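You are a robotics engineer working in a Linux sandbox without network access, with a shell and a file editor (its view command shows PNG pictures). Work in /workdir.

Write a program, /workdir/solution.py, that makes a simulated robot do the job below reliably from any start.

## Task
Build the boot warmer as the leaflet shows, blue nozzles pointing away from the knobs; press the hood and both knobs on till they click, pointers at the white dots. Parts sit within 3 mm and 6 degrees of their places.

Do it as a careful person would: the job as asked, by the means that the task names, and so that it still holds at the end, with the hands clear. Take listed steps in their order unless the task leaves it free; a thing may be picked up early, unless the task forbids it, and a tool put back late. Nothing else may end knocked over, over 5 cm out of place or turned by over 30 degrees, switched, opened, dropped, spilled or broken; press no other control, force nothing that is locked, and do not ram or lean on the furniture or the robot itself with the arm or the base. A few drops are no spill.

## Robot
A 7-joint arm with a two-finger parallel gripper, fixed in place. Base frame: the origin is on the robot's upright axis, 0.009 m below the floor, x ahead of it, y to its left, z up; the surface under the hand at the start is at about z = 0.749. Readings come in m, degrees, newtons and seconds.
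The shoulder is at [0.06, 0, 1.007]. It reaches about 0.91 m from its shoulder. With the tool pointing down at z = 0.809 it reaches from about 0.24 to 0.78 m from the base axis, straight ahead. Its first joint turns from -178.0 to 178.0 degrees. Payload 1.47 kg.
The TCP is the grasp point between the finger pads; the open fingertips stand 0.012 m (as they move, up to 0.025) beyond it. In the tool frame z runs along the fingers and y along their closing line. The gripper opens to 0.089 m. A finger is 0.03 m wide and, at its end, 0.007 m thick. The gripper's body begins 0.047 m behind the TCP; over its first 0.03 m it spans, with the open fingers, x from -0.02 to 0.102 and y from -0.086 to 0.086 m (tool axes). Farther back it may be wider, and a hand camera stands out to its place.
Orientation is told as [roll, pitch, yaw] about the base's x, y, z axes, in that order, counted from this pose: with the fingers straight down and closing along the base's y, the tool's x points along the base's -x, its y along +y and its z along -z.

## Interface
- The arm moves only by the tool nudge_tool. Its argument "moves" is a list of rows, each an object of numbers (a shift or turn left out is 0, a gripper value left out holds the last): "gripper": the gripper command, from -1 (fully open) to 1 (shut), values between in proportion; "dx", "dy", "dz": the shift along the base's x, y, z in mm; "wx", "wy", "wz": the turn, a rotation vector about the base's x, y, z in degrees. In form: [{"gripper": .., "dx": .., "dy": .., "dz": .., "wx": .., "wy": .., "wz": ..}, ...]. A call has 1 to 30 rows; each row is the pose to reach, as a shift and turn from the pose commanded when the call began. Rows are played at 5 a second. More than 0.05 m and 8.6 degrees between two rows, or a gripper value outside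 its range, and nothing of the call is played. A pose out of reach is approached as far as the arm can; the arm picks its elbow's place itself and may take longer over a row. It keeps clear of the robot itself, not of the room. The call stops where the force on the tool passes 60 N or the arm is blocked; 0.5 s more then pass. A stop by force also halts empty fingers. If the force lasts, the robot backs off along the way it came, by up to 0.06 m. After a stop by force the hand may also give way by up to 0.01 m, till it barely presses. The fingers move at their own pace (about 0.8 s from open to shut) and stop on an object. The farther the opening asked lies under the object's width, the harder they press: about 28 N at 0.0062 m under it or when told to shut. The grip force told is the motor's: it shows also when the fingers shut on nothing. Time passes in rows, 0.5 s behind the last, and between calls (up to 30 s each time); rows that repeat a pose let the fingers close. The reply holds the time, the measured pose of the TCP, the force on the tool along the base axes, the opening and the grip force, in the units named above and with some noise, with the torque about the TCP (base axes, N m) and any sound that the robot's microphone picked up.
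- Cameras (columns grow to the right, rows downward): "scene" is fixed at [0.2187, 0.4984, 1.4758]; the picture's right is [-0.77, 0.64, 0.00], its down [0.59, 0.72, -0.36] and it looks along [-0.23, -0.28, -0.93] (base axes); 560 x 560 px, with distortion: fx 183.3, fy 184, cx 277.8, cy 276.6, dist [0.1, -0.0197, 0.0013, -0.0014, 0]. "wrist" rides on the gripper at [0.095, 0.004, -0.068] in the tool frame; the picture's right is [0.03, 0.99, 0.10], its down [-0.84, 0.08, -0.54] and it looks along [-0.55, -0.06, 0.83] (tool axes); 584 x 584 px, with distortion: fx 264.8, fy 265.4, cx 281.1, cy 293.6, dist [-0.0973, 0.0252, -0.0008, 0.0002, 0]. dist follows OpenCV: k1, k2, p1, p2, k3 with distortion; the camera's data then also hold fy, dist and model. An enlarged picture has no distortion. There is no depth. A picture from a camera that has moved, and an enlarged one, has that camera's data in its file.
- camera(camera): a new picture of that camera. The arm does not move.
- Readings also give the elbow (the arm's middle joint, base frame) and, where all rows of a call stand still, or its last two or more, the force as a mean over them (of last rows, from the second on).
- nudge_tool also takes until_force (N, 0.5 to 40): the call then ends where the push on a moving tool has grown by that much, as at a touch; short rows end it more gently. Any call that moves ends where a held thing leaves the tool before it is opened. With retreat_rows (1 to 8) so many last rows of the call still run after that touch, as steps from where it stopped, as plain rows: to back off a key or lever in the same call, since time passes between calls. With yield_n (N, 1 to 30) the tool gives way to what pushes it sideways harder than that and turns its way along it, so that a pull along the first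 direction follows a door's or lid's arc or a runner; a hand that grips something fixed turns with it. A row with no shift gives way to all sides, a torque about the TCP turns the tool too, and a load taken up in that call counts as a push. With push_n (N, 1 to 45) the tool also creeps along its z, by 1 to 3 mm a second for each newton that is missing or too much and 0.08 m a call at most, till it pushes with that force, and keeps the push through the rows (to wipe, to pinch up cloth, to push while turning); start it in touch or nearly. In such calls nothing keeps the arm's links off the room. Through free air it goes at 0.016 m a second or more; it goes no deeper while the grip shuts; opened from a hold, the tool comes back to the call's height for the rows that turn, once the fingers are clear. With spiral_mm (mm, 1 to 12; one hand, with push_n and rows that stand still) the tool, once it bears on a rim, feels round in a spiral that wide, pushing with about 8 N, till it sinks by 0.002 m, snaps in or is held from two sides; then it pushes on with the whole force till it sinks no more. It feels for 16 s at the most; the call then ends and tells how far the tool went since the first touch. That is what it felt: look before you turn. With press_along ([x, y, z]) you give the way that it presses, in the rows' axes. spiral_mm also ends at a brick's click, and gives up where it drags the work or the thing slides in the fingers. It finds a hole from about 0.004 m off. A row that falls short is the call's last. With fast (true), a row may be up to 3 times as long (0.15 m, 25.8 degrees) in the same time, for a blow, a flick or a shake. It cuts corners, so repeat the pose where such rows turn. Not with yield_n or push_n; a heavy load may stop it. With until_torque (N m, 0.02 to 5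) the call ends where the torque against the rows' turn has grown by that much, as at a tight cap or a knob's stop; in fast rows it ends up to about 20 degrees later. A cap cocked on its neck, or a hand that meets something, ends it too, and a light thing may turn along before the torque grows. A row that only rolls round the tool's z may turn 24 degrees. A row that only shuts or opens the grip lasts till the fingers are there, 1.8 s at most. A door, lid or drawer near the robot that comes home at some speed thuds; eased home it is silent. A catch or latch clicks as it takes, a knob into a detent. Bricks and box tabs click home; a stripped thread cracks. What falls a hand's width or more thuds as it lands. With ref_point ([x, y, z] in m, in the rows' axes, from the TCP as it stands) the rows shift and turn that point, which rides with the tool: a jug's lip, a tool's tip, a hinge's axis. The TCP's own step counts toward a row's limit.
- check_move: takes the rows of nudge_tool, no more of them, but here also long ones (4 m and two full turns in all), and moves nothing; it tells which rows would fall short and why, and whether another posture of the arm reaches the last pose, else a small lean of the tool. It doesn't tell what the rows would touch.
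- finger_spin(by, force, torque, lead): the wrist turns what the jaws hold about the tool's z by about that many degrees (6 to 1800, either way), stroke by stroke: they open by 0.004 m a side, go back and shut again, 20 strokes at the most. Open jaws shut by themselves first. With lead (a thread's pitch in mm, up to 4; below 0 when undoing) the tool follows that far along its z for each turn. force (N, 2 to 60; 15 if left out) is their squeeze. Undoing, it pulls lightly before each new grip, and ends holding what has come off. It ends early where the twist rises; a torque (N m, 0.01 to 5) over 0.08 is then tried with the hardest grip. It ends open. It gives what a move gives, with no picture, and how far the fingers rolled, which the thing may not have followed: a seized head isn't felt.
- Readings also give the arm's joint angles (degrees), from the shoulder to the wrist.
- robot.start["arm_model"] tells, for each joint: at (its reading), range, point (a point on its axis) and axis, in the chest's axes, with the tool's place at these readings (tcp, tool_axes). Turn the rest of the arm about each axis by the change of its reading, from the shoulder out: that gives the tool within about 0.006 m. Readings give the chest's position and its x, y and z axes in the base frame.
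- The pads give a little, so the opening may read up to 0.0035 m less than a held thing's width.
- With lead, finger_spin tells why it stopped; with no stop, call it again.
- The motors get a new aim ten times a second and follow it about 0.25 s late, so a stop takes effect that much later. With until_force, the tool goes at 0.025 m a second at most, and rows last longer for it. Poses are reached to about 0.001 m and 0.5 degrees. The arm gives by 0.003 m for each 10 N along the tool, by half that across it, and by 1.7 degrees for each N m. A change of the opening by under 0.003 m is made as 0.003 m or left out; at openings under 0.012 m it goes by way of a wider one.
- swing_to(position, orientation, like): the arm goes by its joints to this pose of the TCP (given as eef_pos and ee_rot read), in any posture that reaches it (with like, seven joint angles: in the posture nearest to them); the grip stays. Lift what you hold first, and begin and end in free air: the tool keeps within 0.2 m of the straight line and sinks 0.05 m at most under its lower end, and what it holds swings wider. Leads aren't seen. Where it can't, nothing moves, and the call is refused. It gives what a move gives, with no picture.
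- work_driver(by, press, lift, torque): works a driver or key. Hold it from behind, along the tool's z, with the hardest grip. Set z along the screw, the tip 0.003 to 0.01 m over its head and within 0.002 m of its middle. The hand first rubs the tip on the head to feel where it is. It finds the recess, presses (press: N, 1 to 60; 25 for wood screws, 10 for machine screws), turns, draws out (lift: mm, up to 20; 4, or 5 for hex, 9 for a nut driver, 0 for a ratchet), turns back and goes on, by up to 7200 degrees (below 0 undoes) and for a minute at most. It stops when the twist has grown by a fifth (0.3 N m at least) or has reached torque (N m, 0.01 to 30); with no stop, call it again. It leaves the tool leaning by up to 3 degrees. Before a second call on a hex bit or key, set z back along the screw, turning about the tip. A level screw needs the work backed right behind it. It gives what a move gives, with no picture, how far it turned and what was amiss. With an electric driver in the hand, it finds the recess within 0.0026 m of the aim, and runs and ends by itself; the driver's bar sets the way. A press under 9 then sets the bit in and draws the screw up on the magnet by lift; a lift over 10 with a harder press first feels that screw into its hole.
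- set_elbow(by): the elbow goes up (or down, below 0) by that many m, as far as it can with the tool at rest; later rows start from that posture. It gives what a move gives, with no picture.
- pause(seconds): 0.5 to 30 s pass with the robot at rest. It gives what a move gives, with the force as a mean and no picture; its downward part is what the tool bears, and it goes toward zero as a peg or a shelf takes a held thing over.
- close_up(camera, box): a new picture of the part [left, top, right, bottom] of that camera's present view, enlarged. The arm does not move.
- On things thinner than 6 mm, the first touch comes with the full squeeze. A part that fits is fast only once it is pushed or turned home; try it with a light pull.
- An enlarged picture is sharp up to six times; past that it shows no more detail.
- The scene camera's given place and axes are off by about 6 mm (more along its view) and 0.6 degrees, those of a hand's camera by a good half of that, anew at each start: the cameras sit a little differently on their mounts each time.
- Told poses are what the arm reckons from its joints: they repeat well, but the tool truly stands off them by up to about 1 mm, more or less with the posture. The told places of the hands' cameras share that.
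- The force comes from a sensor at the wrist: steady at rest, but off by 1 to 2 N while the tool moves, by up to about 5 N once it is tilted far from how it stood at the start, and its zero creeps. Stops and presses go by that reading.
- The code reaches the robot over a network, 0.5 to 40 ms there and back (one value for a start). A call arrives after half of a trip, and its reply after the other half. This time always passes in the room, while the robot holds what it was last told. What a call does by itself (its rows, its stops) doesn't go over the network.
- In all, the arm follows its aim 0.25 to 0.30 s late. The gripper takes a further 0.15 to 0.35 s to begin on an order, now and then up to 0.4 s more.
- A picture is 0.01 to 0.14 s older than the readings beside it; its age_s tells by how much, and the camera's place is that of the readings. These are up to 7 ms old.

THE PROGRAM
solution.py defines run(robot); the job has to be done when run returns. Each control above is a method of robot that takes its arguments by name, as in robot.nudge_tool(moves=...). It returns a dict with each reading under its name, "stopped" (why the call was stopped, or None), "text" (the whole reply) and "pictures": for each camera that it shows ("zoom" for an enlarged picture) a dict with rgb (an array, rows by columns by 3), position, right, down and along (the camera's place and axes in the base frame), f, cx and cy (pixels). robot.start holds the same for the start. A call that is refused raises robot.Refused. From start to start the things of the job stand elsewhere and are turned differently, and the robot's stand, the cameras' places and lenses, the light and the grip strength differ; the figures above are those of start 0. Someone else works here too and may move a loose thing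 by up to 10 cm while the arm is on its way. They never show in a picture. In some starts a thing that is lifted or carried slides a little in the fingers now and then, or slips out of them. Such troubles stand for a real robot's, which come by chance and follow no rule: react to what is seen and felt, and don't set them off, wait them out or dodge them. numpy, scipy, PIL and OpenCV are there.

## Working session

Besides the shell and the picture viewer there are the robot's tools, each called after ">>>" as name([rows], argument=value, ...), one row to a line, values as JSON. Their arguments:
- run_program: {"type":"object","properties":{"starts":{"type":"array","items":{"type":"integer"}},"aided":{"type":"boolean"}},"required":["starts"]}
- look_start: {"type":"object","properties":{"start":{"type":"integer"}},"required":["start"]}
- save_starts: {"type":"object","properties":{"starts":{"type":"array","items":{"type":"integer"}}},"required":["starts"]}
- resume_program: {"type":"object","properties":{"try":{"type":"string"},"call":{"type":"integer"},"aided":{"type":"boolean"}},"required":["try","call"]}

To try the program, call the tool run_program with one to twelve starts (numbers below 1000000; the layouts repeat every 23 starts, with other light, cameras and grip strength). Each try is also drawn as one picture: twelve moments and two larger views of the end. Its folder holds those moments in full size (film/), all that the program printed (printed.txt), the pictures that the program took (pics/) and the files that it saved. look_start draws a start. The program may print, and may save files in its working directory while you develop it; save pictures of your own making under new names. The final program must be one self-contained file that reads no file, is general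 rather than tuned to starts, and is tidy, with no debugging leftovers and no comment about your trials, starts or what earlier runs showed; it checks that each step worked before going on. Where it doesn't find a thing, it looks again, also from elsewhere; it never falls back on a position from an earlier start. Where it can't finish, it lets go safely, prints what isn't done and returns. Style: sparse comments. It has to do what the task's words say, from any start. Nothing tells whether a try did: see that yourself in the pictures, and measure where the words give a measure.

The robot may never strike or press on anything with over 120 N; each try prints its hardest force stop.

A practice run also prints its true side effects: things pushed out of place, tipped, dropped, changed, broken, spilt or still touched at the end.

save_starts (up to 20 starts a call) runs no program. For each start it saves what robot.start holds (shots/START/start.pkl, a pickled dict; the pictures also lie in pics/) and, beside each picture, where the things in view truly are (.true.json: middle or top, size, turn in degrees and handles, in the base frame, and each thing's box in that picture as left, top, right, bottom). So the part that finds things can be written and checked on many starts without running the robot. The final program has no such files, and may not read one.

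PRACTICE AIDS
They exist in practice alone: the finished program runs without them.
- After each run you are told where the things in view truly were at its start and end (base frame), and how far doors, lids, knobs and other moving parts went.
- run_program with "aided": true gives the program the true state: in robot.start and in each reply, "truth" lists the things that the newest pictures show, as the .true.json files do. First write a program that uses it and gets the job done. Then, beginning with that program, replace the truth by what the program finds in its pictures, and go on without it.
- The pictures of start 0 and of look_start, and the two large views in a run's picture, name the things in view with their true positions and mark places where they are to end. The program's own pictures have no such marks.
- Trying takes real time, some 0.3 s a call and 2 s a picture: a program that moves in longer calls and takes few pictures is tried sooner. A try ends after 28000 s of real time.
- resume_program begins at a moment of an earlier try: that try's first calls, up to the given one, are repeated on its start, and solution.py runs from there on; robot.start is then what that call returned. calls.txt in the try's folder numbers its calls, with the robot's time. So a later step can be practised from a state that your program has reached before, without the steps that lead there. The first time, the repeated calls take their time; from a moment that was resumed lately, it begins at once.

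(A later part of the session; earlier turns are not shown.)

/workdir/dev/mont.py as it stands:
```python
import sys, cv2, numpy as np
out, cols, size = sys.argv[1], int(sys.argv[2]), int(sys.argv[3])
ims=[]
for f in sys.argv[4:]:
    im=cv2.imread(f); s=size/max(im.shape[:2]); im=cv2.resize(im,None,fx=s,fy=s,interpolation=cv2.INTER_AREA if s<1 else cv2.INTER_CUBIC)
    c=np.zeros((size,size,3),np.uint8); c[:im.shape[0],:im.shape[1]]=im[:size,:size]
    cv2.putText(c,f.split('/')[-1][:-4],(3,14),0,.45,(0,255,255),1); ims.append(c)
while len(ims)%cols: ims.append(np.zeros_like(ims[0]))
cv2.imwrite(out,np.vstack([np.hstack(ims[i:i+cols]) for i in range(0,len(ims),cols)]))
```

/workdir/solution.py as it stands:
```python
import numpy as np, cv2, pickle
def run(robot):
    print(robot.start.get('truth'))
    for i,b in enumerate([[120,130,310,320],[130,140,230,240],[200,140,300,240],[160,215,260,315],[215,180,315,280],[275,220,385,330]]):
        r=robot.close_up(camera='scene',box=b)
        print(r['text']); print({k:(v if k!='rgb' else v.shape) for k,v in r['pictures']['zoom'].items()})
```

View /workdir/v/a.png

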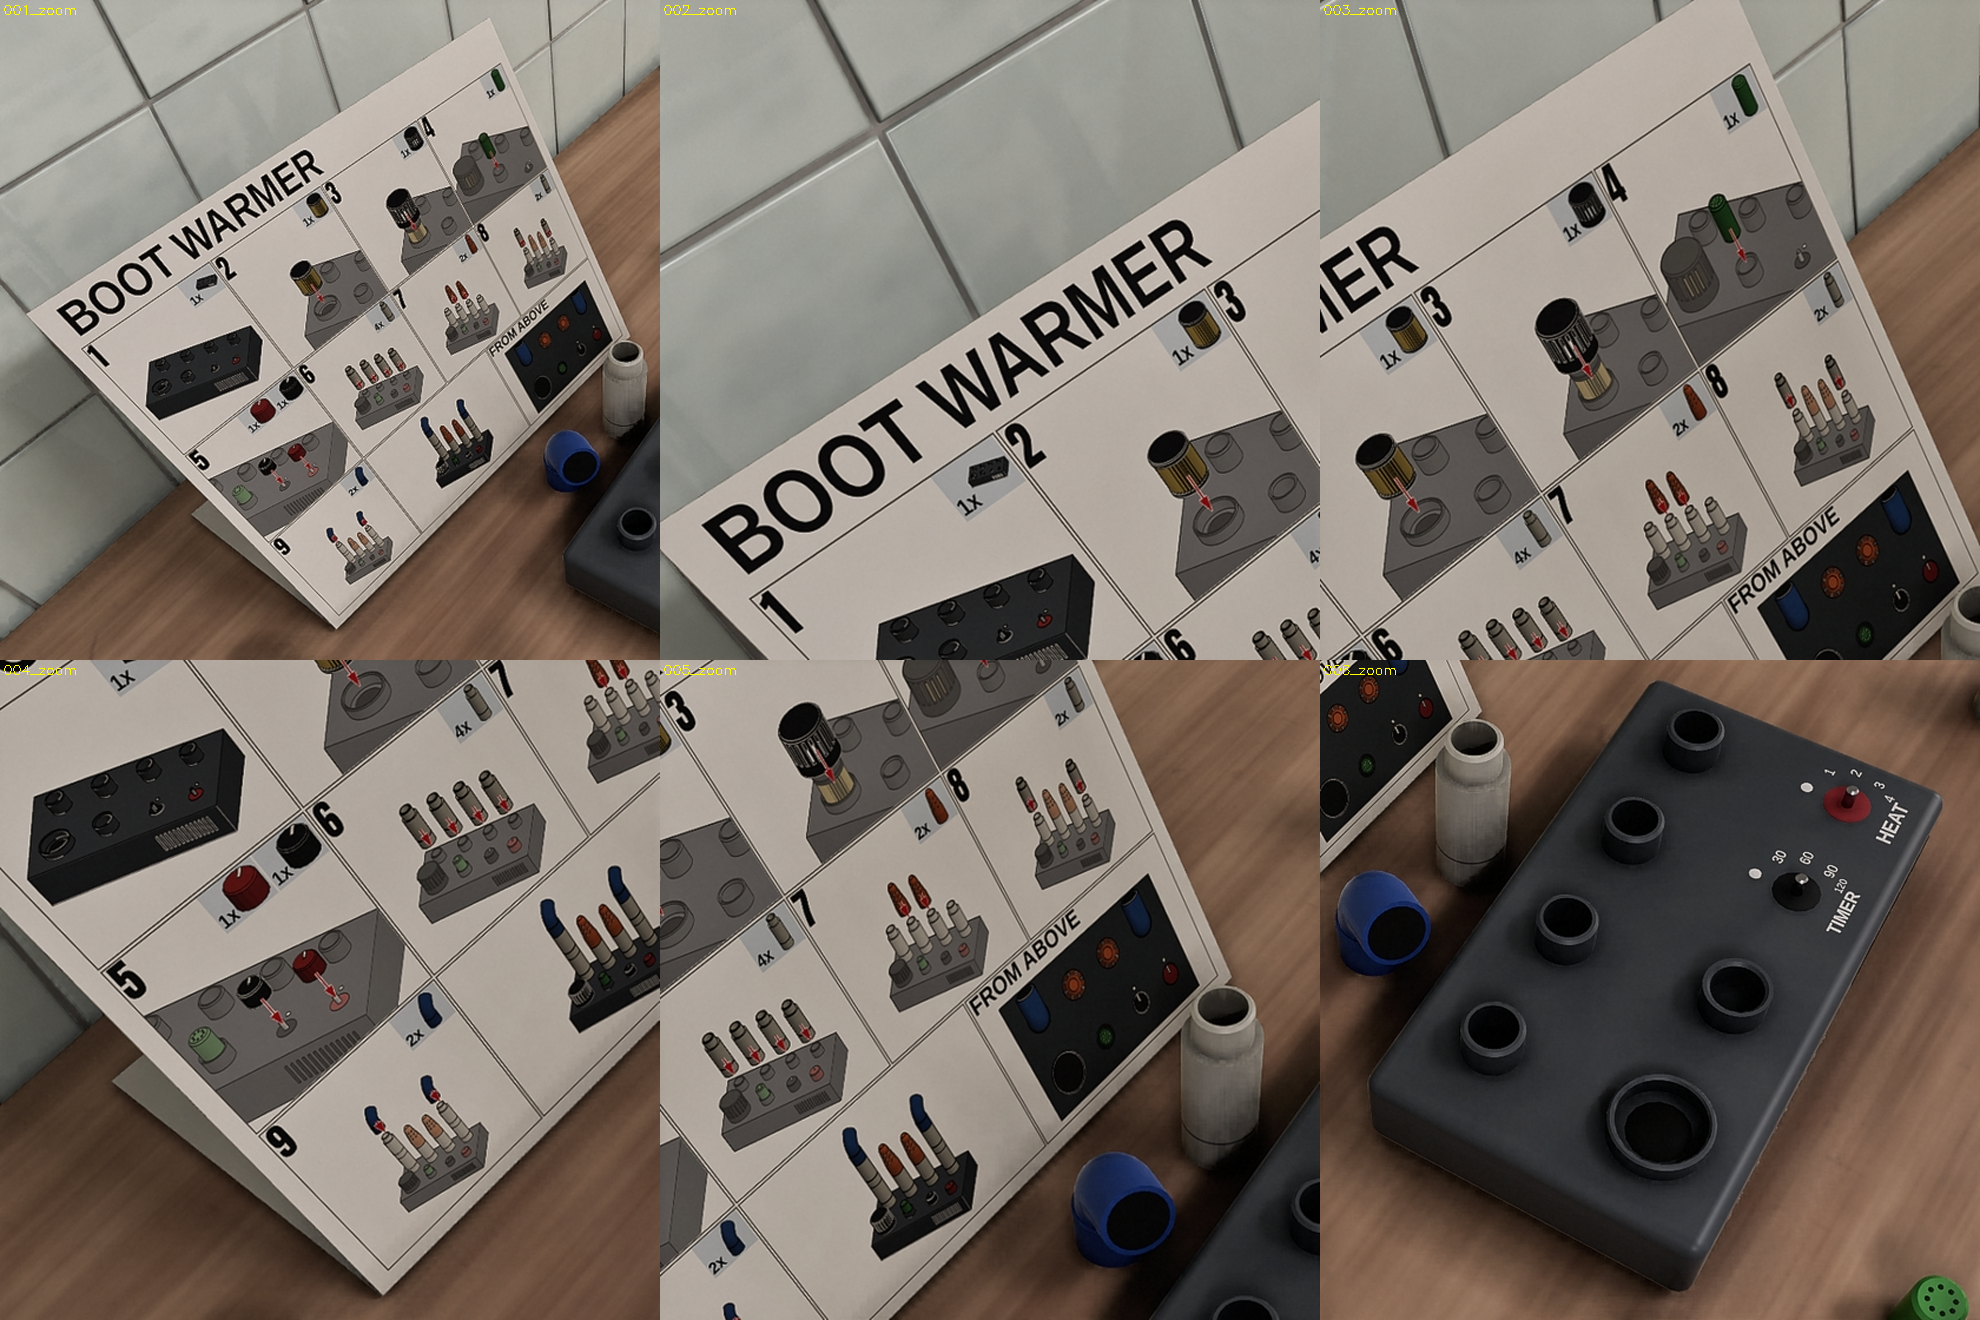

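```bash
cd /workdir; cat > dev/lib0.py <<'E'
import numpy as np, cv2, pickle, time
from scipy.spatial.transform import Rotation as Rot
R0=np.diag([-1.,1,-1])
def pose(r):
    return np.array(r['eef_pos']), Rot.from_euler('xyz',r['ee_rot'],degrees=True).as_matrix()@R0
def toolR(az,tilt):
    # az: direction the camera looks (horizontal), tilt>0: fingers lean toward az
    return Rot.from_euler('z',az,degrees=True).as_matrix()@Rot.from_euler('y',-tilt,degrees=True).as_matrix()@R0
def proj(p,X):
    X=np.atleast_2d(X)-p['position']; z=X@p['along']; x=X@p['right']/z; y=X@p['down']/z
    if 'dist' in p:
        k1,k2,p1,p2,k3=p['dist']; r2=x*x+y*y; g=1+k1*r2+k2*r2*r2+k3*r2**3
        x,y=x*g+2*p1*x*y+p2*(r2+2*x*x), y*g+p1*(r2+2*y*y)+2*p2*x*y
    return np.c_[p['f']*x+p['cx'],p.get('fy',p['f'])*y+p['cy']]
class A:
    def __init__(s,robot):
        s.r=robot; s.last=robot.start; s.p,s.R=pose(s.last); s.log=[]
        w=robot.start['pictures']['wrist']; s.w=w; s.sc=robot.start['pictures']['scene']
        s.cp=s.R.T@(w['position']-s.p); s.cR=s.R.T@np.c_[w['right'],w['down'],w['along']]
    def rows(s,p,R,step=.04,ang=8):
        d=np.array(p)-s.p; w=Rot.from_matrix(R@s.R.T).as_rotvec(degrees=True)
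        n=int(max(1,np.ceil(np.linalg.norm(d)/step),np.ceil(np.linalg.norm(w)/ang)))
        return [dict(zip(['dx','dy','dz','wx','wy','wz'],map(float,np.r_[d*1000,w]*(i+1)/n))) for i in range(n)]
    def go(s,p,R=None,step=.04,v=False,**k):
        R=s.R if R is None else R
        r=s.r.nudge_tool(moves=s.rows(p,R,step),**k); s.last=r
        s.p,s.R=np.array(p,float),R
        mp,mR=pose(r)
        print('go t',r['time_s'],'err',np.round((mp-s.p)*1000,1),np.round(Rot.from_matrix(mR@R.T).as_rotvec(degrees=True),1),r['stopped'],r['force'],r['opening'],r['joint angles'],list(r['pictures']))
        if v: print(r['text'])
        if r['stopped']: s.p,s.R=mp,mR
        return r
    def grip(s,g,n=1):
        r=s.r.nudge_tool(moves=[{'gripper':g}]*n); s.last=r; print('grip',g,r['time_s'],r['opening'],r['gripper_force'],r['force'],r['stopped']); return r
    def cam(s,c):
        if c=='scene': return s.sc
        p,R=pose(s.last); M=R@s.cR
        return dict(s.w,position=p+R@s.cp,right=M[:,0],down=M[:,1],along=M[:,2])
    def shot(s,c,tag=''):
        r=s.r.camera(camera=c); s.log.append((tag,c,r)); return r
    def zoom(s,c,X,rad,tag=''):
        p=s.cam(c); u=proj(p,X)[0]; h=rad*p['f']/((X-p['position'])@p['along']); W=p['rgb'].shape[0]
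        h=min(max(h,W/12),W/2); u=np.clip(u,h,W-h)
        r=s.r.close_up(camera=c,box=[int(u[0]-h),int(u[1]-h),int(u[0]+h),int(u[1]+h)]); s.log.append((tag,c,r)); return r
    def save(s):
        pickle.dump((s.r.start,s.log),open('log.pkl','wb'))
E
cat dev/lib0.py > solution.py; cat >> solution.py <<'E'
def run(robot):
    a=A(robot); T=robot.start['truth']
    b=T[0]; c=np.array(b['centre']); yaw=np.radians(b['yaw']); ex=np.array([np.cos(yaw),np.sin(yaw),0]); ey=np.array([-ex[1],ex[0],0])
    r=a.go([0.5,0.06,0.90],toolR(9,0),v=True); print({k:v for k,v in r.items() if k not in('pictures','truth','text')})
    a.shot('wrist')
    for x in (.108,.036):
        a.zoom('wrist',c+ex*x-ey*.04+[0,0,.03],.03)
    r=robot.check_move(moves=[{'dx':100},{'dx':400}]); print(r)
    r=robot.check_move(moves=[{'dx':100}]); print(r)
    a.go([0.5,0.2,0.90],toolR(9,0))
    for x in (-.108,-.036):
        a.zoom('wrist',c+ex*x-ey*.04+[0,0,.03],.035)
    a.zoom('wrist',c+ex*-.036+ey*.04+[0,0,.03],.03)
    a.go([0.54,0.06,0.90],toolR(9,-25))
    a.shot('wrist')
    for x in (.108,.036):
        a.zoom('wrist',c+ex*x-ey*.04+[0,0,.03],.03)
    P=np.array([0.45,0.22,1.0])
    for az in (9,-80,-170):
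        a.go(P,toolR(az,0))
        a.zoom('scene',P+[0,0,.08],.15)
    a.grip(1)
    a.zoom('scene',P+[0,0,.08],.15)
    a.save()
E
```

```text
(no output)
```

>>> run_program(starts=[5], aided=true)

```text
start 5: the program ran to its end; ended at 14 s after 22 calls; force stops 0; side effects: none; picture: runs/005_start5/film.png
truly, at the start (base frame, m): blower base middle [0.561, 0.13, 0.787], turned -81.0 degrees; air pipe middle [0.311, 0.246, 0.797], turned -21.0 degrees; air pipe middle [0.552, 0.426, 0.797], turned -141.0 degrees; air pipe middle [0.302, 0.348, 0.797], turned -116.0 degrees; air pipe middle [0.749, -0.119, 0.797], turned 170.0 degrees; air pipe middle [0.693, 0.127, 0.797], turned 71.0 degrees; air pipe middle [0.518, -0.172, 0.797], turned -26.0 degrees; glove nozzle middle [0.413, -0.227, 0.791], turned 169.0 degrees; boot nozzle middle [0.56, 0.519, 0.787], turned 146.0 degrees; glove nozzle middle [0.425, 0.574, 0.791], turned 171.0 degrees; boot nozzle middle [0.685, 0.212, 0.787], turned 63.0 degrees; air filter middle [0.424, 0.32, 0.768], turned 92.0 degrees; scent cartridge middle [0.362, 0.208, 0.769], turned 78.0 degrees; filter hood middle [0.721, 0.529, 0.771], turned -177.0 degrees; timer knob middle [0.396, -0.03, 0.759], turned -141.0 degrees; heat knob middle [0.368, -0.131, 0.759], turned 78.0 degrees
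truly, at the end (base frame, m): blower base middle [0.561, 0.13, 0.787], turned -81.0 degrees; air pipe middle [0.311, 0.246, 0.797], turned -21.0 degrees; air pipe middle [0.552, 0.426, 0.797], turned -141.0 degrees; air pipe middle [0.302, 0.348, 0.797], turned -116.0 degrees; air pipe middle [0.749, -0.119, 0.797], turned 170.0 degrees; air pipe middle [0.693, 0.127, 0.797], turned 71.0 degrees; glove nozzle middle [0.413, -0.227, 0.791], turned 169.0 degrees; boot nozzle middle [0.56, 0.519, 0.787], turned 146.0 degrees; glove nozzle middle [0.425, 0.574, 0.791], turned 171.0 degrees; boot nozzle middle [0.685, 0.212, 0.787], turned 63.0 degrees; air filter middle [0.424, 0.32, 0.768], turned 92.0 degrees; scent cartridge middle [0.362, 0.208, 0.769], turned 78.0 degrees; filter hood middle [0.721, 0.529, 0.771], turned -177.0 degrees; timer knob middle [0.396, -0.03, 0.759], turned -141.0 degrees; heat knob middle [0.368, -0.131, 0.759], turned 78.0 degrees; leaflet middle [0.84, 0.246, 0.878], turned -87.0 degrees
: [0.039, 0.039, 0.095], 'yaw': -116.0, 'tilt': 0, 'foot_top_z': [0.749, 0.845]}, {'name': 'air pipe', 'centre': [0.749, -0.119, 0.797], 'size': [0.039, 0.039, 0.095], 'yaw': 170.0, 'tilt': 0, 'foot_top_z': [0.749, 0.845]}, {'name': 'air pipe', 'centre': [0.693, 0.127, 0.797], 'size': [0.039, 0.039, 0.095], 'yaw': 71.0, 'tilt': 0, 'foot_top_z': [0.749, 0.845]}, {'name': 'air pipe', 'centre': [0.518, -0.172, 0.797], 'size': [0.039, 0.039, 0.095], 'yaw': -26.0, 'tilt': 0, 'foot_top_z': [0.749, 0.845]}, {'name': 'glove nozzle', 'centre': [0.413, -0.227, 0.791], 'size': [0.039, 0.039, 0.083], 'yaw': 169.0, 'tilt': 0, 'foot_top_z': [0.749, 0.832]}, {'name': 'boot nozzle', 'centre': [0.56, 0.519, 0.787], 'size': [0.039, 0.062, 0.076], 'yaw': 146.0, 'tilt': 0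, 'foot_top_z': [0.749, 0.825]}, {'name': 'glove nozzle', 'centre': [0.425, 0.574, 0.791], 'size': [0.039, 0.039, 0.083], 'yaw': 171.0, 'tilt': 0, 'foot_top_z': [0.749, 0.832]}, {'name': 'boot nozzle', 'centre': [0.685, 0.212, 0.787], 'size': [0.039, 0.062, 0.076], 'yaw': 63.0, 'tilt': 0, 'foot_top_z': [0.749, 0.825]}, {'name': 'air filter', 'centre': [0.424, 0.32, 0.768], 'size': [0.041, 0.041, 0.037], 'yaw': 92.0, 'tilt': 0, 'foot_top_z': [0.749, 0.786]}, {'name': 'scent cartridge', 'centre': [0.362, 0.208, 0.769], 'size': [0.025, 0.025, 0.039], 'yaw': 78.0, 'tilt': 0, 'foot_top_z': [0.749, 0.788]}, {'name': 'filter hood', 'centre': [0.721, 0.529, 0.771], 'size': [0.057, 0.057, 0.043], 'yaw': -177.0, 'tilt': 0, 'foot_top_z': [0.749, 0.793]}, {'name': 'timer knob', 'centre': [0.396, -0.03, 0.759], 'size': [0.031, 0.031, 0.018], 'yaw': -141.0, 'tilt': 0, 'foot_top_z': [0.749, 0.768]}, {'name': 'heat knob', 'centre': [0.368, -0.131, 0.759], 'size': [0.031, 0.031, 0.018], 'yaw': 78.0, 'tilt': 0, 'foot_top_z': [0.749, 0.768]}], 'pictures': {}}
go t 2.9 err [ 0.6 -0.4  0. ] [-0.2 -0.1 -0.2] None [0.2, -0.3, 0.4] 0.0888 [131.7, -31.6, -98.6, 118.0, -36.2, 62.1, -138.2] []
go t 4.4 err [-1.1  0.6 -0.3] [ 0.2 -0.1  0. ] None [-0.2, 0.3, 0.8] 0.0888 [141.0, -45.8, -114.4, 88.9, -33.0, 96.5, -157.2] []
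go t 6.3 err [-0.2 -0.7 -0.6] [-0.2  0.2  0. ] None [0.0, -0.1, -0.1] 0.0888 [113.1, -24.5, -73.2, 116.2, -24.6, 73.1, -139.8] []
go t 9.2 err [-0.2  0.1  0.2] [ 0.1 -0.1 -0.1] None [0.2, 0.1, -0.1] 0.0888 [93.9, -11.5, -60.3, 117.2, -10.7, 68.8, -61.9] []
go t 12.4 err [-0.1 -0.4 -0.1] [ 0.  -0.1 -0.1] None [0.2, 0.0, 0.0] 0.0888 [83.2, -8.9, -50.9, 117.4, -7.5, 68.3, 25.5] []
grip 1 14.0 0.0 16.6 [0.0, 0.1, 0.1] None
```

```bash
cd /workdir; ls runs/005_start5; cut -c1-700 runs/005_start5/printed.txt | head -22; head -5 runs/005_start5/calls.txt | cut -c1-200; python3 dev/mont.py v/a.png 4 500 $(ls runs/005_start5/pics/*.png | tail -n +3)
```

```text
calls.txt
film
film.png
log.pkl
pics
printed.txt
solution.py
go t 1.4 err [-0.8 -0.4 -0.3] [ 0.2  0.1 -0.2] None [0.2, 0.2, 0.0] 0.0888 [101.9, -33.8, -86.4, 126.4, -38.5, 62.3, -152.2] []
time_s: 1.4
eef_pos: [0.4992, 0.0596, 0.8997]
ee_rot: [0.2, 0.1, 8.8]
force: [0.2, 0.2, 0.0]
wrist_torque: [-0.03, 0.03, 0.0]
opening: 0.0888
gripper_force: 0.0
joint angles: [101.9, -33.8, -86.4, 126.4, -38.5, 62.3, -152.2]
elbow: [0.1438, -0.1459, 1.2521]
joints allow a turn about the tool's z of: [360.0, -30.0]
chest position: [-0.0, 0.0002, 1.0068]
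chest axes: [[1.0, 0.0, 0.0], [0.0, 1.0, 0.0], [0.0, 0.0, 1.0]]
{'stopped': None, 'time_s': 1.4, 'eef_pos': [0.4992, 0.0596, 0.8997], 'ee_rot': [0.2, 0.1, 8.8], 'force': [0.2, 0.2, 0.0], 'wrist_torque': [-0.03, 0.03, 0.0], 'opening': 0.0888, 'gripper_force': 0.0, 'joint angles': [101.9, -33.8, -86.4, 126.4, -38.5, 62.3, -152.2], 'elbow': [0.1438, -0.1459, 1.2521], "joints allow a turn about the tool's z of": [360.0, -30.0], 'chest position': [-0.0, 0.0002, 1.0068], 'chest axes': [[1.0, 0.0, 0.0], [0.0, 1.0, 0.0], [0.0, 0.0, 1.0]]}
{'stopped': None, 'text': 'would fall short: row 2 (row 2: joint 1, 7 at its end (1 is at the shoulder); short by 0.133 m and 0.0 degrees; no clear posture reaches the last pose from here)', 'would fall short': 'row 2 (row 2: joint 1, 7 at its end (1 is at the shoulder); short by 0.133 m and 0.0 degrees; no clear posture reaches the last pose from here)', 'truth': [{'name': 'blower base', 'centre': [0.561, 0.13, 0.787], 'size': [0.307, 0.174, 0.076], 'yaw': -81.0, 'tilt': 0, 'foot_top_z': [0.749, 0.825]}, {'name': 'air pipe', 'centre': [0.311, 0.246, 0.797], 'size': [0.039, 0.039, 0.095], 'yaw': -21.0, 'tilt': 0, 'foot_top_z': [0.749, 0.845]}, {'name': 'air pipe', 'centre': [0.552, 0.426, 0.
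{'stopped': None, 'text': 'every row is in reach', 'every row is in reach': '', 'truth': [{'name': 'blower base', 'centre': [0.561, 0.13, 0.787], 'size': [0.307, 0.174, 0.076], 'yaw': -81.0, 'tilt': 0, 'foot_top_z': [0.749, 0.825]}, {'name': 'air pipe', 'centre': [0.311, 0.246, 0.797], 'size': [0.039, 0.039, 0.095], 'yaw': -21.0, 'tilt': 0, 'foot_top_z': [0.749, 0.845]}, {'name': 'air pipe', 'centre': [0.552, 0.426, 0.797], 'size': [0.039, 0.039, 0.095], 'yaw': -141.0, 'tilt': 0, 'foot_top_z': [0.749, 0.845]}, {'name': 'air pipe', 'centre': [0.302, 0.348, 0.797], 'size': [0.039, 0.039, 0.095], 'yaw': -116.0, 'tilt': 0, 'foot_top_z': [0.749, 0.845]}, {'name': 'air pipe', 'centre': [0.749, -0.
go t 2.9 err [ 0.6 -0.4  0. ] [-0.2 -0.1 -0.2] None [0.2, -0.3, 0.4] 0.0888 [131.7, -31.6, -98.6, 118.0, -36.2, 62.1, -138.2] []
go t 4.4 err [-1.1  0.6 -0.3] [ 0.2 -0.1  0. ] None [-0.2, 0.3, 0.8] 0.0888 [141.0, -45.8, -114.4, 88.9, -33.0, 96.5, -157.2] []
go t 6.3 err [-0.2 -0.7 -0.6] [-0.2  0.2  0. ] None [0.0, -0.1, -0.1] 0.0888 [113.1, -24.5, -73.2, 116.2, -24.6, 73.1, -139.8] []
go t 9.2 err [-0.2  0.1  0.2] [ 0.1 -0.1 -0.1] None [0.2, 0.1, -0.1] 0.0888 [93.9, -11.5, -60.3, 117.2, -10.7, 68.8, -61.9] []
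go t 12.4 err [-0.1 -0.4 -0.1] [ 0.  -0.1 -0.1] None [0.2, 0.0, 0.0] 0.0888 [83.2, -8.9, -50.9, 117.4, -7.5, 68.3, 25.5] []
grip 1 14.0 0.0 16.6 [0.0, 0.1, 0.1] None
1 1.4 s nudge_tool
2 1.4 s camera
3 1.4 s close_up
4 1.5 s close_up
5 1.5 s check_move
```

View /workdir/v/a.png

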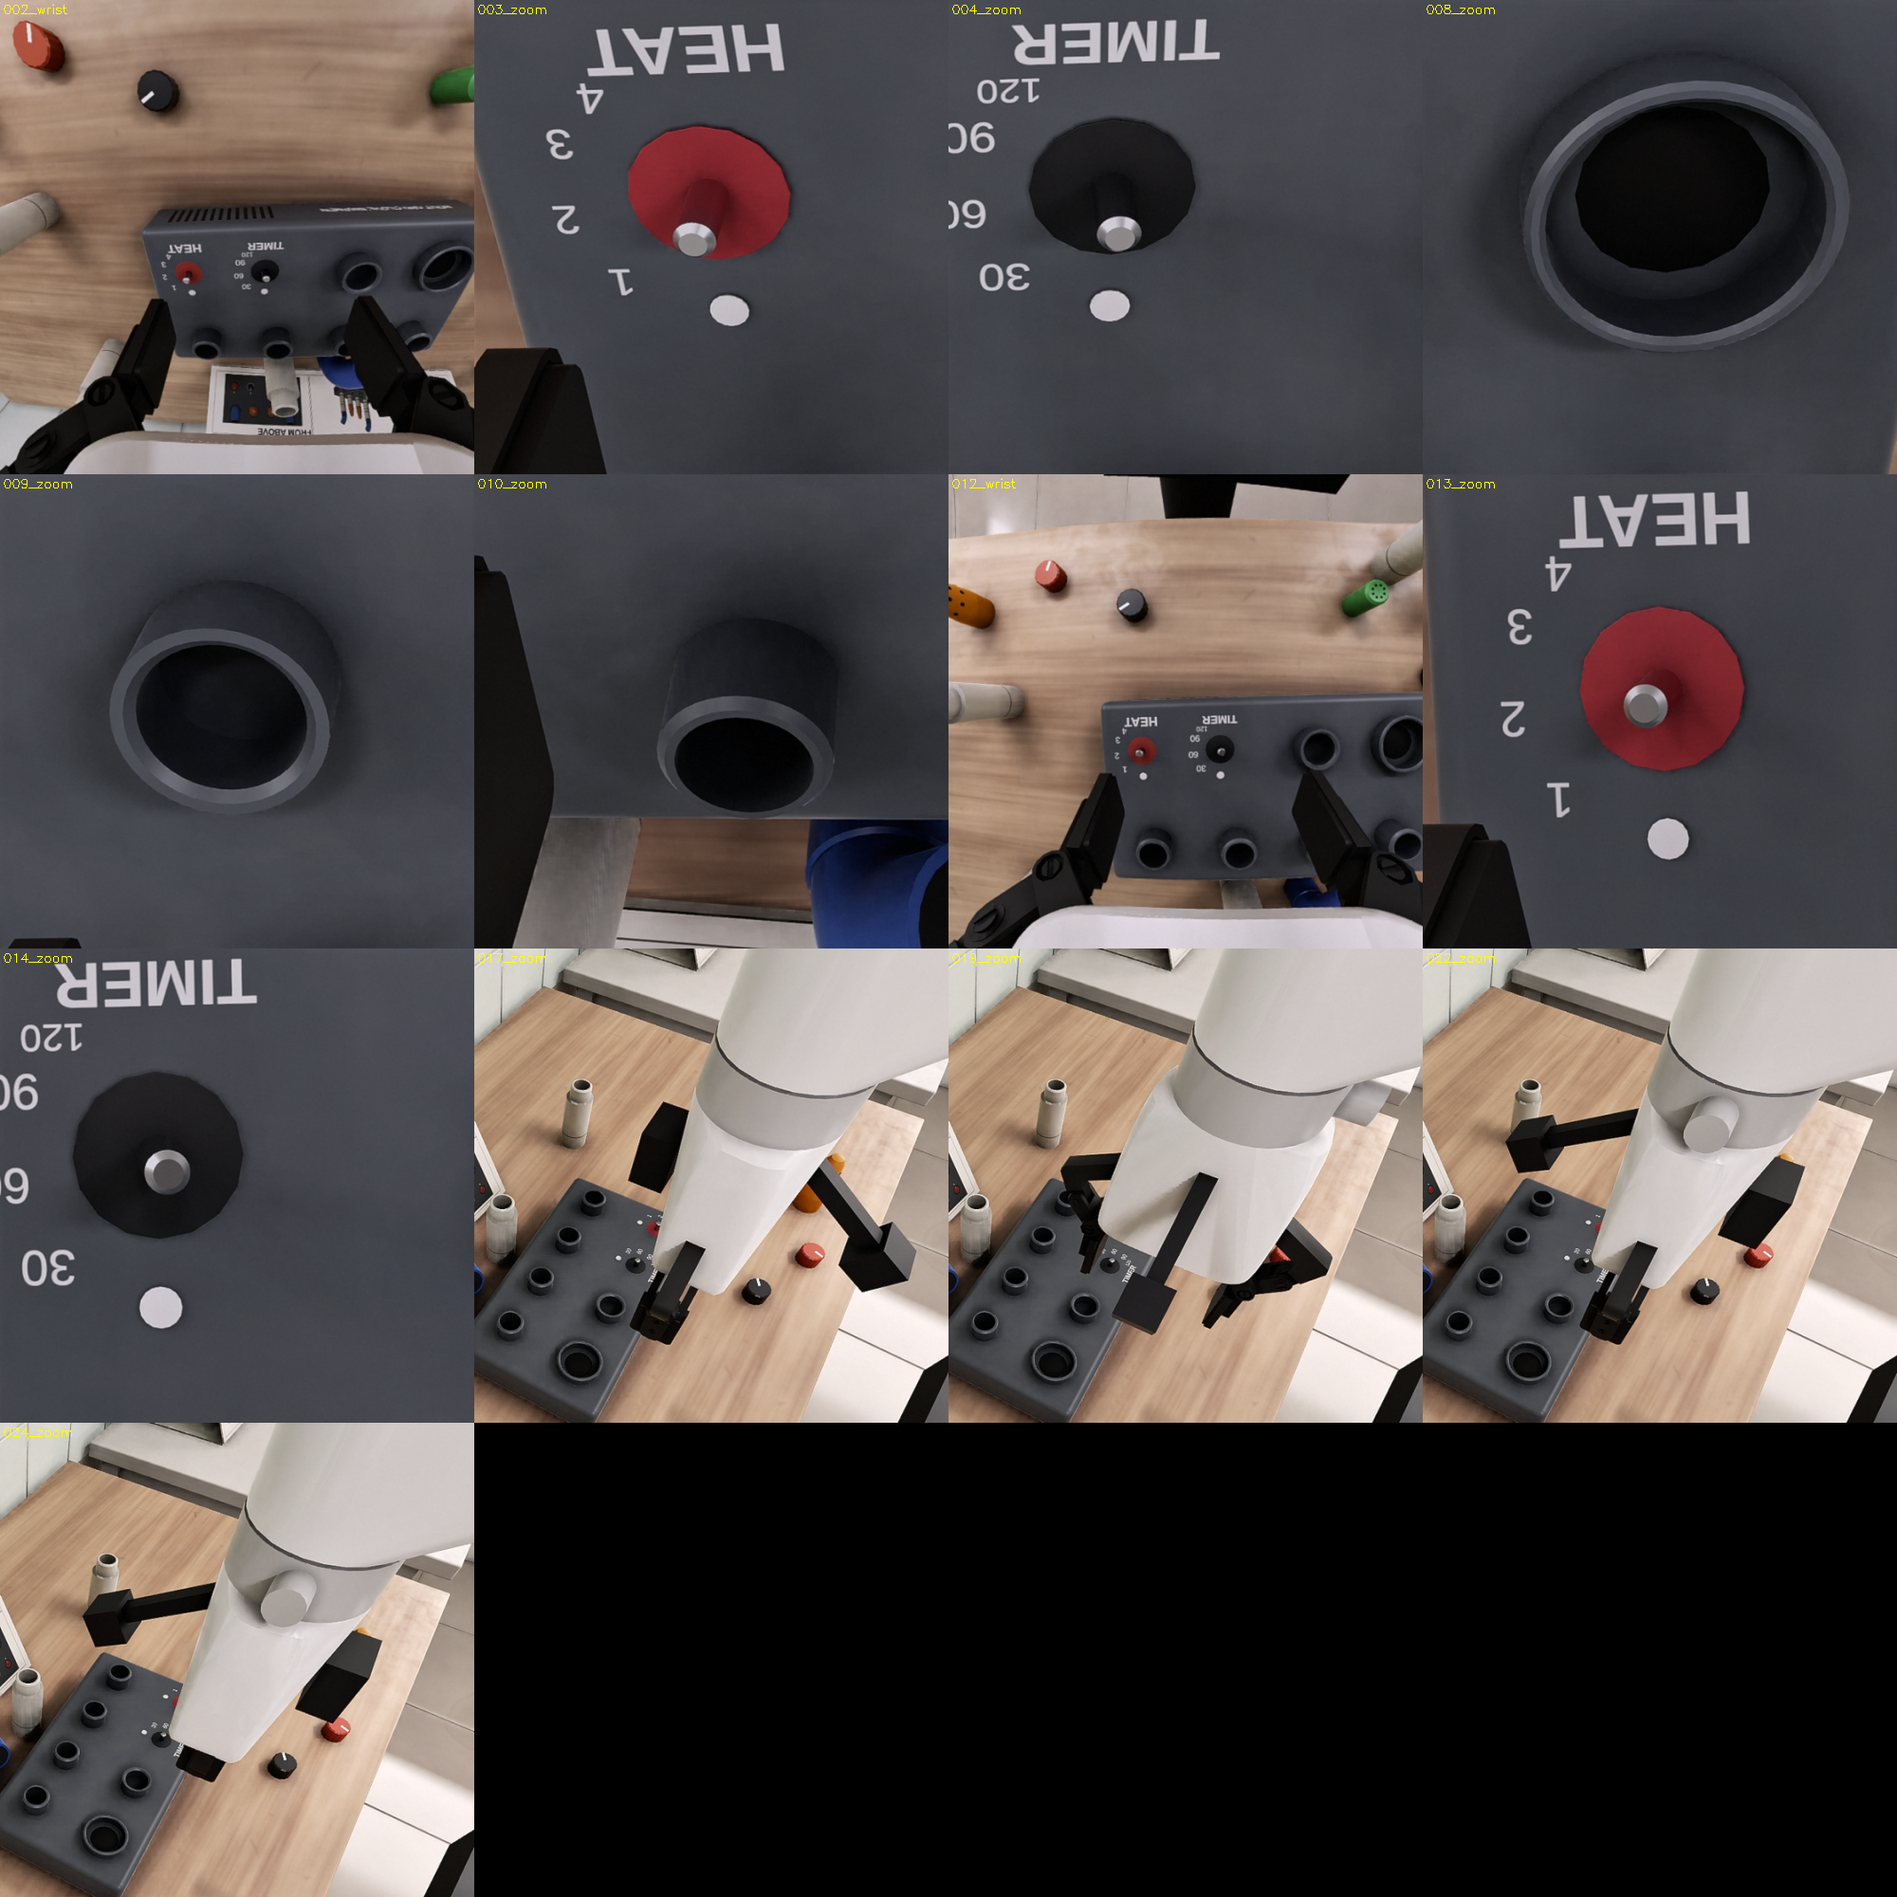

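View /workdir/runs/005_start5/film.png

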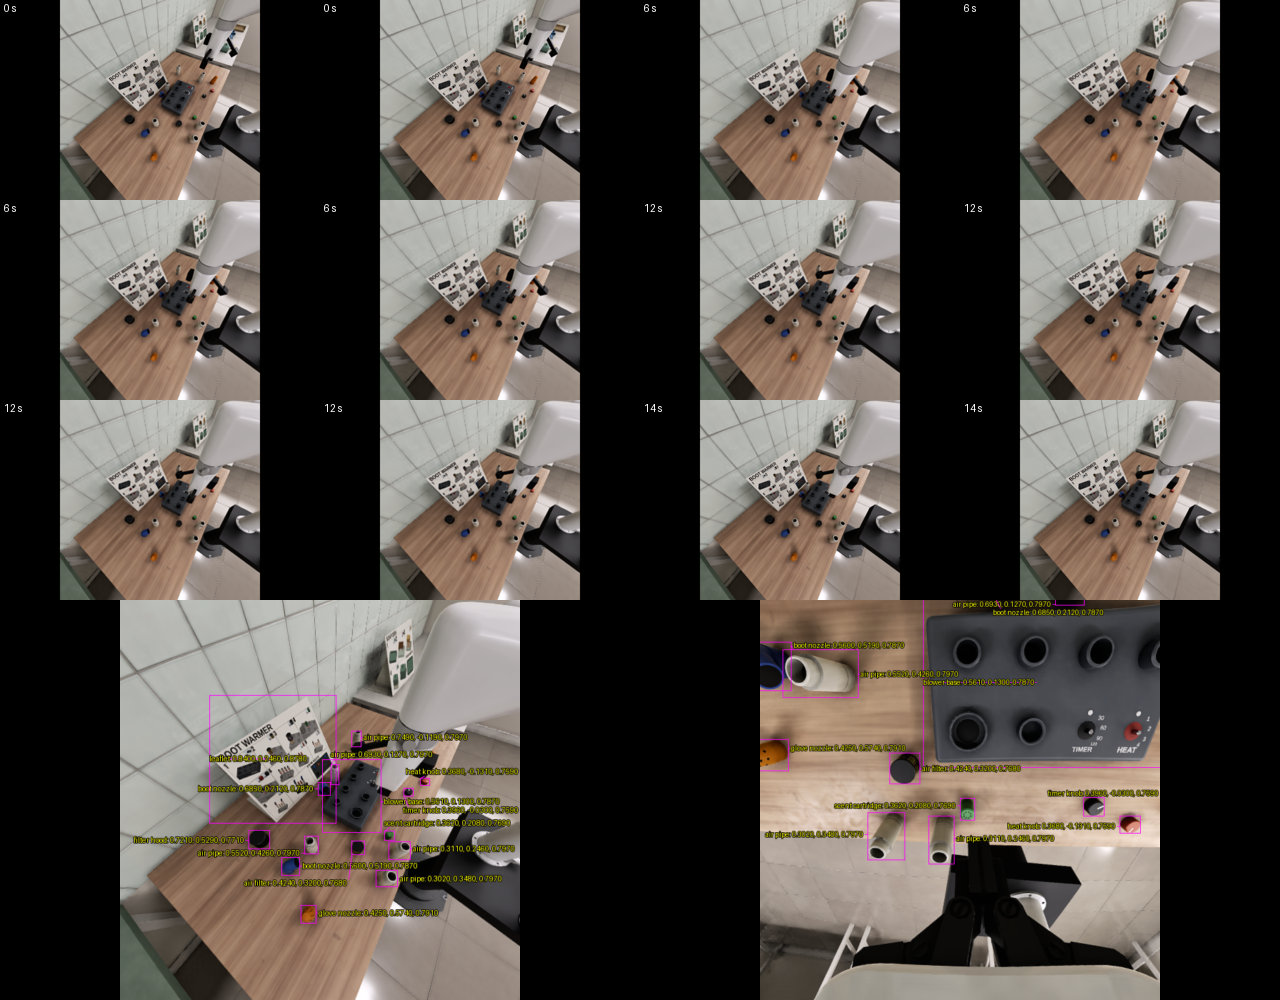

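```bash
cd /workdir; cat > dev/st.py <<'E'
import pickle, json, numpy as np, collections
D=collections.defaultdict(list); G=[];B=[]
for s in range(40):
    t=json.load(open(f'shots/{s}/pics/000_scene.true.json'))['things']
    w=json.load(open(f'shots/{s}/pics/000_wrist.true.json'))['things']
    for x in t+w:
        if not any(k in x['name'] for k in ('pipe','nozzle','knob','filter','cartr','blower')): print(s,{k:v for k,v in x.items() if k!='box'})
    b=t[0]; ps=[x for x in t[1:] if x['name']!='leaflet']
    if s in (0,23,1,24,7,30): print(s,b['centre'],b['yaw'],b['size'],[x['centre'][:2] for x in ps[-4:]])
    for x in ps:
        D[x['name']].append((np.hypot(x['centre'][0]-.06,x['centre'][1]),*(np.array(x['size'])/b['size'][0]*300)))
        G.append(min(np.hypot(*(np.array(x['centre'])-y['centre'])[:2])-x['size'][0]/2-y['size'][0]/2 for y in ps if y is not x))
        a=np.radians(b['yaw']); d=np.array(x['centre'][:2])-b['centre'][:2]; l=np.abs([d@[np.cos(a),np.sin(a)],d@[-np.sin(a),np.cos(a)]])-np.array(b['size'][:2])/2
        B.append(np.linalg.norm(np.maximum(l,0))-x['size'][0]/2)
    D['base'].append((np.hypot(b['centre'][0]-.06,b['centre'][1]),*(np.array(b['size'])/b['size'][0]*300)))
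for k,v in D.items():
    v=np.array(v); print(k,np.round(np.percentile(v[:,0],[0,10,50,90,100]),2),np.round(v[:,1:].mean(0),2),np.round(v[:,1:].std(0),2))
print(np.round(np.percentile(G,[0,5,25,50]),3),np.round(np.percentile(B,[0,5,25,50]),3))
E
python3 dev/st.py; python3 -c "
import pickle
s,l=pickle.load(open('/workdir/runs/005_start5/log.pkl','rb'))
for t,c,r in l:
    for x in r['truth']:
        if x['name']=='leaflet': print(x)
print(s['joint angles'],s['elbow']); print(l[1][2].keys(), l[1][2]['text'],l[0][2].keys(), l[0][2]['text'])"| tail -8
```

```text
0 [0.301, 0.466, 0.786] -38.0 [0.303, 0.171, 0.075] [[0.196, 0.296], [0.334, 0.251], [0.452, 0.133], [0.295, 0.204]]
1 [0.469, 0.354, 0.781] -60.0 [0.322, 0.182, 0.079] [[0.144, 0.408], [0.316, 0.239], [0.599, 0.155], [0.505, -0.074]]
7 [0.249, 0.479, 0.786] 79.0 [0.323, 0.183, 0.08] [[0.193, 0.272], [0.1, 0.536], [0.299, 0.253], [0.521, 0.343]]
23 [0.301, 0.466, 0.786] -38.0 [0.303, 0.171, 0.075] [[0.196, 0.296], [0.334, 0.251], [0.452, 0.133], [0.295, 0.204]]
24 [0.469, 0.354, 0.781] -60.0 [0.322, 0.182, 0.079] [[0.144, 0.408], [0.316, 0.239], [0.599, 0.155], [0.505, -0.074]]
30 [0.249, 0.479, 0.786] 79.0 [0.323, 0.183, 0.08] [[0.194, 0.272], [0.1, 0.536], [0.3, 0.253], [0.522, 0.342]]
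air pipe [0.27 0.42 0.61 0.74 0.84] [37.96 37.96 93.1 ] [0.24 0.24 0.26]
glove nozzle [0.31 0.39 0.59 0.74 0.82] [37.96 37.96 81.05] [0.24 0.24 0.28]
boot nozzle [0.33 0.45 0.63 0.77 0.82] [37.96 60.8  73.8 ] [0.24 0.31 0.34]
air filter [0.26 0.31 0.42 0.6  0.65] [39.96 39.96 36.  ] [0.21 0.21 0.28]
scent cartridge [0.3  0.31 0.43 0.54 0.69] [24.   24.   37.96] [0.31 0.31 0.24]
filter hood [0.32 0.34 0.42 0.69 0.85] [56.06 56.06 41.95] [0.3  0.3  0.22]
timer knob [0.24 0.34 0.46 0.55 0.59] [29.87 29.87 18.07] [0.32 0.32 0.28]
heat knob [0.29 0.31 0.39 0.57 0.7 ] [29.87 29.87 18.07] [0.32 0.32 0.28]
base [0.43 0.49 0.54 0.61 0.64] [300.   169.93  73.99] [0.   0.37 0.27]
[0.015 0.021 0.039 0.059] [0.017 0.031 0.067 0.11 ]
[87.7, -34.5, -70.2, 111.6, -32.6, 82.7, -154.2] [0.1029, -0.1529, 1.259]
dict_keys(['stopped', 'text', '5.85 times; it has an f, cx and cy of its own', 'truth', 'pictures']) 5.85 times; it has an f, cx and cy of its own dict_keys(['stopped', 'text', 'taken', 'truth', 'pictures']) taken
```

```bash
cd /workdir; cat dev/lib0.py > solution.py; cat >> solution.py <<'E'
def swing(a,p,R,like):
    e=Rot.from_matrix(R@R0.T).as_euler('xyz',degrees=True)
    try:
        r=a.r.swing_to(position=list(map(float,p)),orientation=list(map(float,e)),like=like)
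    except a.r.Refused as x:
        print('refused',x); return
    a.last=r; a.p,a.R=np.array(p,float),R; print('swing',r['time_s'],r['stopped'],np.round((pose(r)[0]-p)*1000,1),like,r['joint angles'])
def view(a,X,az,tilt,d):
    R=toolR(az,tilt); v=np.array([-.42,0,.91])
    return np.array(X)-R@(a.cp+v*d),R
def run(robot):
    a=A(robot); T=robot.start['truth']
    b=T[0]; c=np.array(b['centre'])+[0,0,.022]; yaw=np.radians(b['yaw']); ex=np.array([np.cos(yaw),np.sin(yaw),0]); ey=np.array([-ex[1],ex[0],0])
    p,R=view(a,c,9,-15,.24); swing(a,p,R,[15,10,0,100,0,90,-170])
    for az,tilt in ((9,-15),(-60,0),(-120,0),(-171,-25),(-171,10),(-240,0),(-300,0)):
        a.go(*view(a,c,az,tilt,.24)); a.go(a.p); a.shot('wrist','base')
        a.zoom('wrist',c+ex*.075,.08,'base'); a.zoom('wrist',c-ex*.075,.08,'base')
    a.go([.5,.2,1.05],toolR(-200,0)); a.go([.5,.2,1.05],toolR(-100,0))
    L=np.array([.84,.246,.878])
    a.go(*view(a,L,3,25,.35)); a.shot('wrist','leaf'); r=a.zoom('wrist',L,.23,'leaf'); print([x for x in r['truth'] if x['name']=='leaflet'])
    a.go(*view(a,L,-45,25,.4)); a.shot('wrist','leaf'); a.zoom('wrist',L,.25,'leaf')
    a.go(*view(a,L,50,25,.4)); a.shot('wrist','leaf'); a.zoom('wrist',L,.25,'leaf')
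    for i in (15,14,12,11,2,8,9,13):
        X=np.array(T[i]['centre']); b0=np.degrees(np.arctan2(X[1],X[0]-.06))
        for az,tilt in ((b0-10,25),(b0-70,10 if i!=13 else 40))+(((b0-150,-25),) if i!=13 else ()):
            p,R=view(a,X,az,tilt,.3); a.go(p,R); a.zoom('wrist',X,.06,T[i]['name'])
    a.save()
E
```

```text
(no output)
```

>>> run_program(starts=[5], aided=true)

```text
start 5: the program ran to its end; ended at 111 s after 93 calls; force stops 0; side effects: none; picture: runs/006_start5/film.png
truly, at the start (base frame, m): blower base middle [0.561, 0.13, 0.787], turned -81.0 degrees; air pipe middle [0.311, 0.246, 0.797], turned -21.0 degrees; air pipe middle [0.552, 0.426, 0.797], turned -141.0 degrees; air pipe middle [0.302, 0.348, 0.797], turned -116.0 degrees; air pipe middle [0.749, -0.119, 0.797], turned 170.0 degrees; air pipe middle [0.693, 0.127, 0.797], turned 71.0 degrees; air pipe middle [0.518, -0.172, 0.797], turned -26.0 degrees; glove nozzle middle [0.413, -0.227, 0.791], turned 169.0 degrees; boot nozzle middle [0.56, 0.519, 0.787], turned 146.0 degrees; glove nozzle middle [0.425, 0.574, 0.791], turned 171.0 degrees; boot nozzle middle [0.685, 0.212, 0.787], turned 63.0 degrees; air filter middle [0.424, 0.32, 0.768], turned 92.0 degrees; scent cartridge middle [0.362, 0.208, 0.769], turned 78.0 degrees; filter hood middle [0.721, 0.529, 0.771], turned -177.0 degrees; timer knob middle [0.396, -0.03, 0.759], turned -141.0 degrees; heat knob middle [0.368, -0.131, 0.759], turned 78.0 degrees
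truly, at the end (base frame, m): blower base middle [0.561, 0.13, 0.787], turned -81.0 degrees; air pipe middle [0.552, 0.426, 0.797], turned -141.0 degrees; air pipe middle [0.302, 0.348, 0.797], turned -116.0 degrees; air pipe middle [0.749, -0.119, 0.797], turned 170.0 degrees; air pipe middle [0.693, 0.127, 0.797], turned 71.0 degrees; air pipe middle [0.518, -0.172, 0.797], turned -26.0 degrees; glove nozzle middle [0.413, -0.227, 0.791], turned 169.0 degrees; boot nozzle middle [0.56, 0.519, 0.787], turned 146.0 degrees; boot nozzle middle [0.685, 0.212, 0.787], turned 63.0 degrees; scent cartridge middle [0.362, 0.208, 0.769], turned 78.0 degrees; filter hood middle [0.721, 0.529, 0.771], turned -177.0 degrees; timer knob middle [0.396, -0.03, 0.759], turned -141.0 degrees; heat knob middle [0.368, -0.131, 0.759], turned 78.0 degrees; leaflet middle [0.84, 0.246, 0.878], turned -87.0 degrees
1] 0.0888 [-101.0, 91.5, 144.6, 172.6, -61.0, 99.7, -86.9] []
go t 51.4 err [ 7.9 41.  -5.4] [-0.6  1.6 -7. ] None [-0.1, -0.2, 0.3] 0.0888 [-85.7, 49.8, 121.3, 136.9, -47.1, 87.4, -39.6] []
go t 54.2 err [ 8.  41.2 -6.4] [ 4.7  2.1 -4.6] None [0.0, 0.1, 0.0] 0.0888 [-135.9, 80.9, 128.8, 162.9, -50.1, 66.4, 11.6] []
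go t 59.5 err [ 7.3 41.3 -6.2] [ 0.1  0.  -6.7] None [0.1, -0.2, -0.3] 0.0888 [-77.0, 73.7, 140.7, 167.1, -62.6, 78.8, -99.2] []
go t 61.7 err [ 8.1 41.1 -6.1] [-1.5  1.  -7. ] None [-0.6, -0.3, -0.6] 0.0888 [-57.9, 27.6, 120.7, 129.8, -33.9, 74.0, -58.5] []
go t 64.5 err [ 7.9 41.1 -5.7] [ 2.3  5.  -4.4] None [0.1, 0.1, -0.2] 0.0888 [-101.1, 55.8, 130.2, 155.1, -34.2, 48.9, -3.1] []
go t 68.9 err [ 8.1 41.3 -5.7] [ 0.2 -0.  -7.1] None [0.1, -0.2, -0.1] 0.0888 [-63.7, 46.4, 122.5, 149.0, -68.1, 58.1, -103.6] []
go t 71.0 err [ 6.7 41.7 -5.4] [-1.6  0.6 -6.9] None [-0.4, 0.3, -0.3] 0.0888 [-6.2, 22.2, 71.7, 106.6, -32.4, 72.9, -68.1] []
go t 73.8 err [ 6.7 41.8 -5.5] [ 1.7  5.1 -4.2] None [0.0, 0.2, 0.0] 0.0888 [-79.2, 23.8, 117.6, 136.3, -7.6, 35.7, -23.7] []
go t 78.1 err [ 8.3 41.1 -6. ] [ 0.  -0.2 -6.9] None [-0.2, -0.3, -0.2] 0.0888 [-24.4, 22.7, 79.4, 117.2, -50.2, 45.0, -121.6] []
go t 81.1 err [ 8.3 40.7 -5.4] [-1.4  0.9 -7. ] None [-0.1, 0.1, 0.0] 0.0888 [36.1, 54.1, 45.9, 41.2, -45.3, 97.3, -80.6] []
go t 84.6 err [ 7.6 41.6 -5.6] [ 1.8  5.1 -4.6] None [-0.1, 0.3, -0.1] 0.0888 [-11.1, 29.8, 57.7, 96.2, -12.4, 46.6, -19.9] []
go t 89.2 err [ 7.3 42.3 -6.3] [-0.1 -0.  -6.9] None [0.3, 0.2, -0.3] 0.0888 [-0.7, 37.2, 67.1, 100.0, -59.8, 53.2, -120.9] []
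go t 92.1 err [ -1.1  14.9 -12.4] [-0.9 -3.4  8. ] None [-0.2, 0.0, -0.1] 0.0888 [51.2, 63.9, 31.8, 21.7, -41.7, 94.1, -102.9] []
go t 95.7 err [ -1.5  15.7 -12.8] [-4.8 -4.1  6.5] None [0.0, 0.2, -0.1] 0.0888 [17.4, 32.5, 32.8, 83.1, -9.6, 49.3, -35.7] []
go t 100.3 err [ -1.6  15.2 -12.5] [ 1.4 -3.8  8.1] None [0.5, 0.2, -0.2] 0.0888 [1.8, 11.5, 60.8, 123.2, -33.0, 25.9, -149.8] []
go t 102.5 err [ -2.1  16.2 -13.7] [-0.3 -3.4  8.4] None [-0.2, 0.0, 0.1] 0.0888 [48.5, 45.3, 37.8, 58.9, -39.5, 82.0, -93.8] []
go t 105.2 err [ -2.1  15.4 -13.6] [-3.8 -5.1  6.5] None [0.0, 0.5, 0.2] 0.0888 [21.7, 24.9, 37.6, 94.7, -7.2, 45.7, -37.0] []
go t 109.2 err [ -1.7  15.1 -12.4] [ 0.2 -3.8  8.2] None [0.3, 0.2, -0.1] 0.0888 [13.4, 44.4, 41.3, 79.6, -47.2, 42.3, -148.9] []
go t 111.2 err [  7.4 -33.3   0.2] [-4.1  3.4 28. ] None [0.3, -0.1, 0.2] 0.0888 [53.5, 74.9, 20.4, 19.8, -56.7, 74.8, -111.9] []
```

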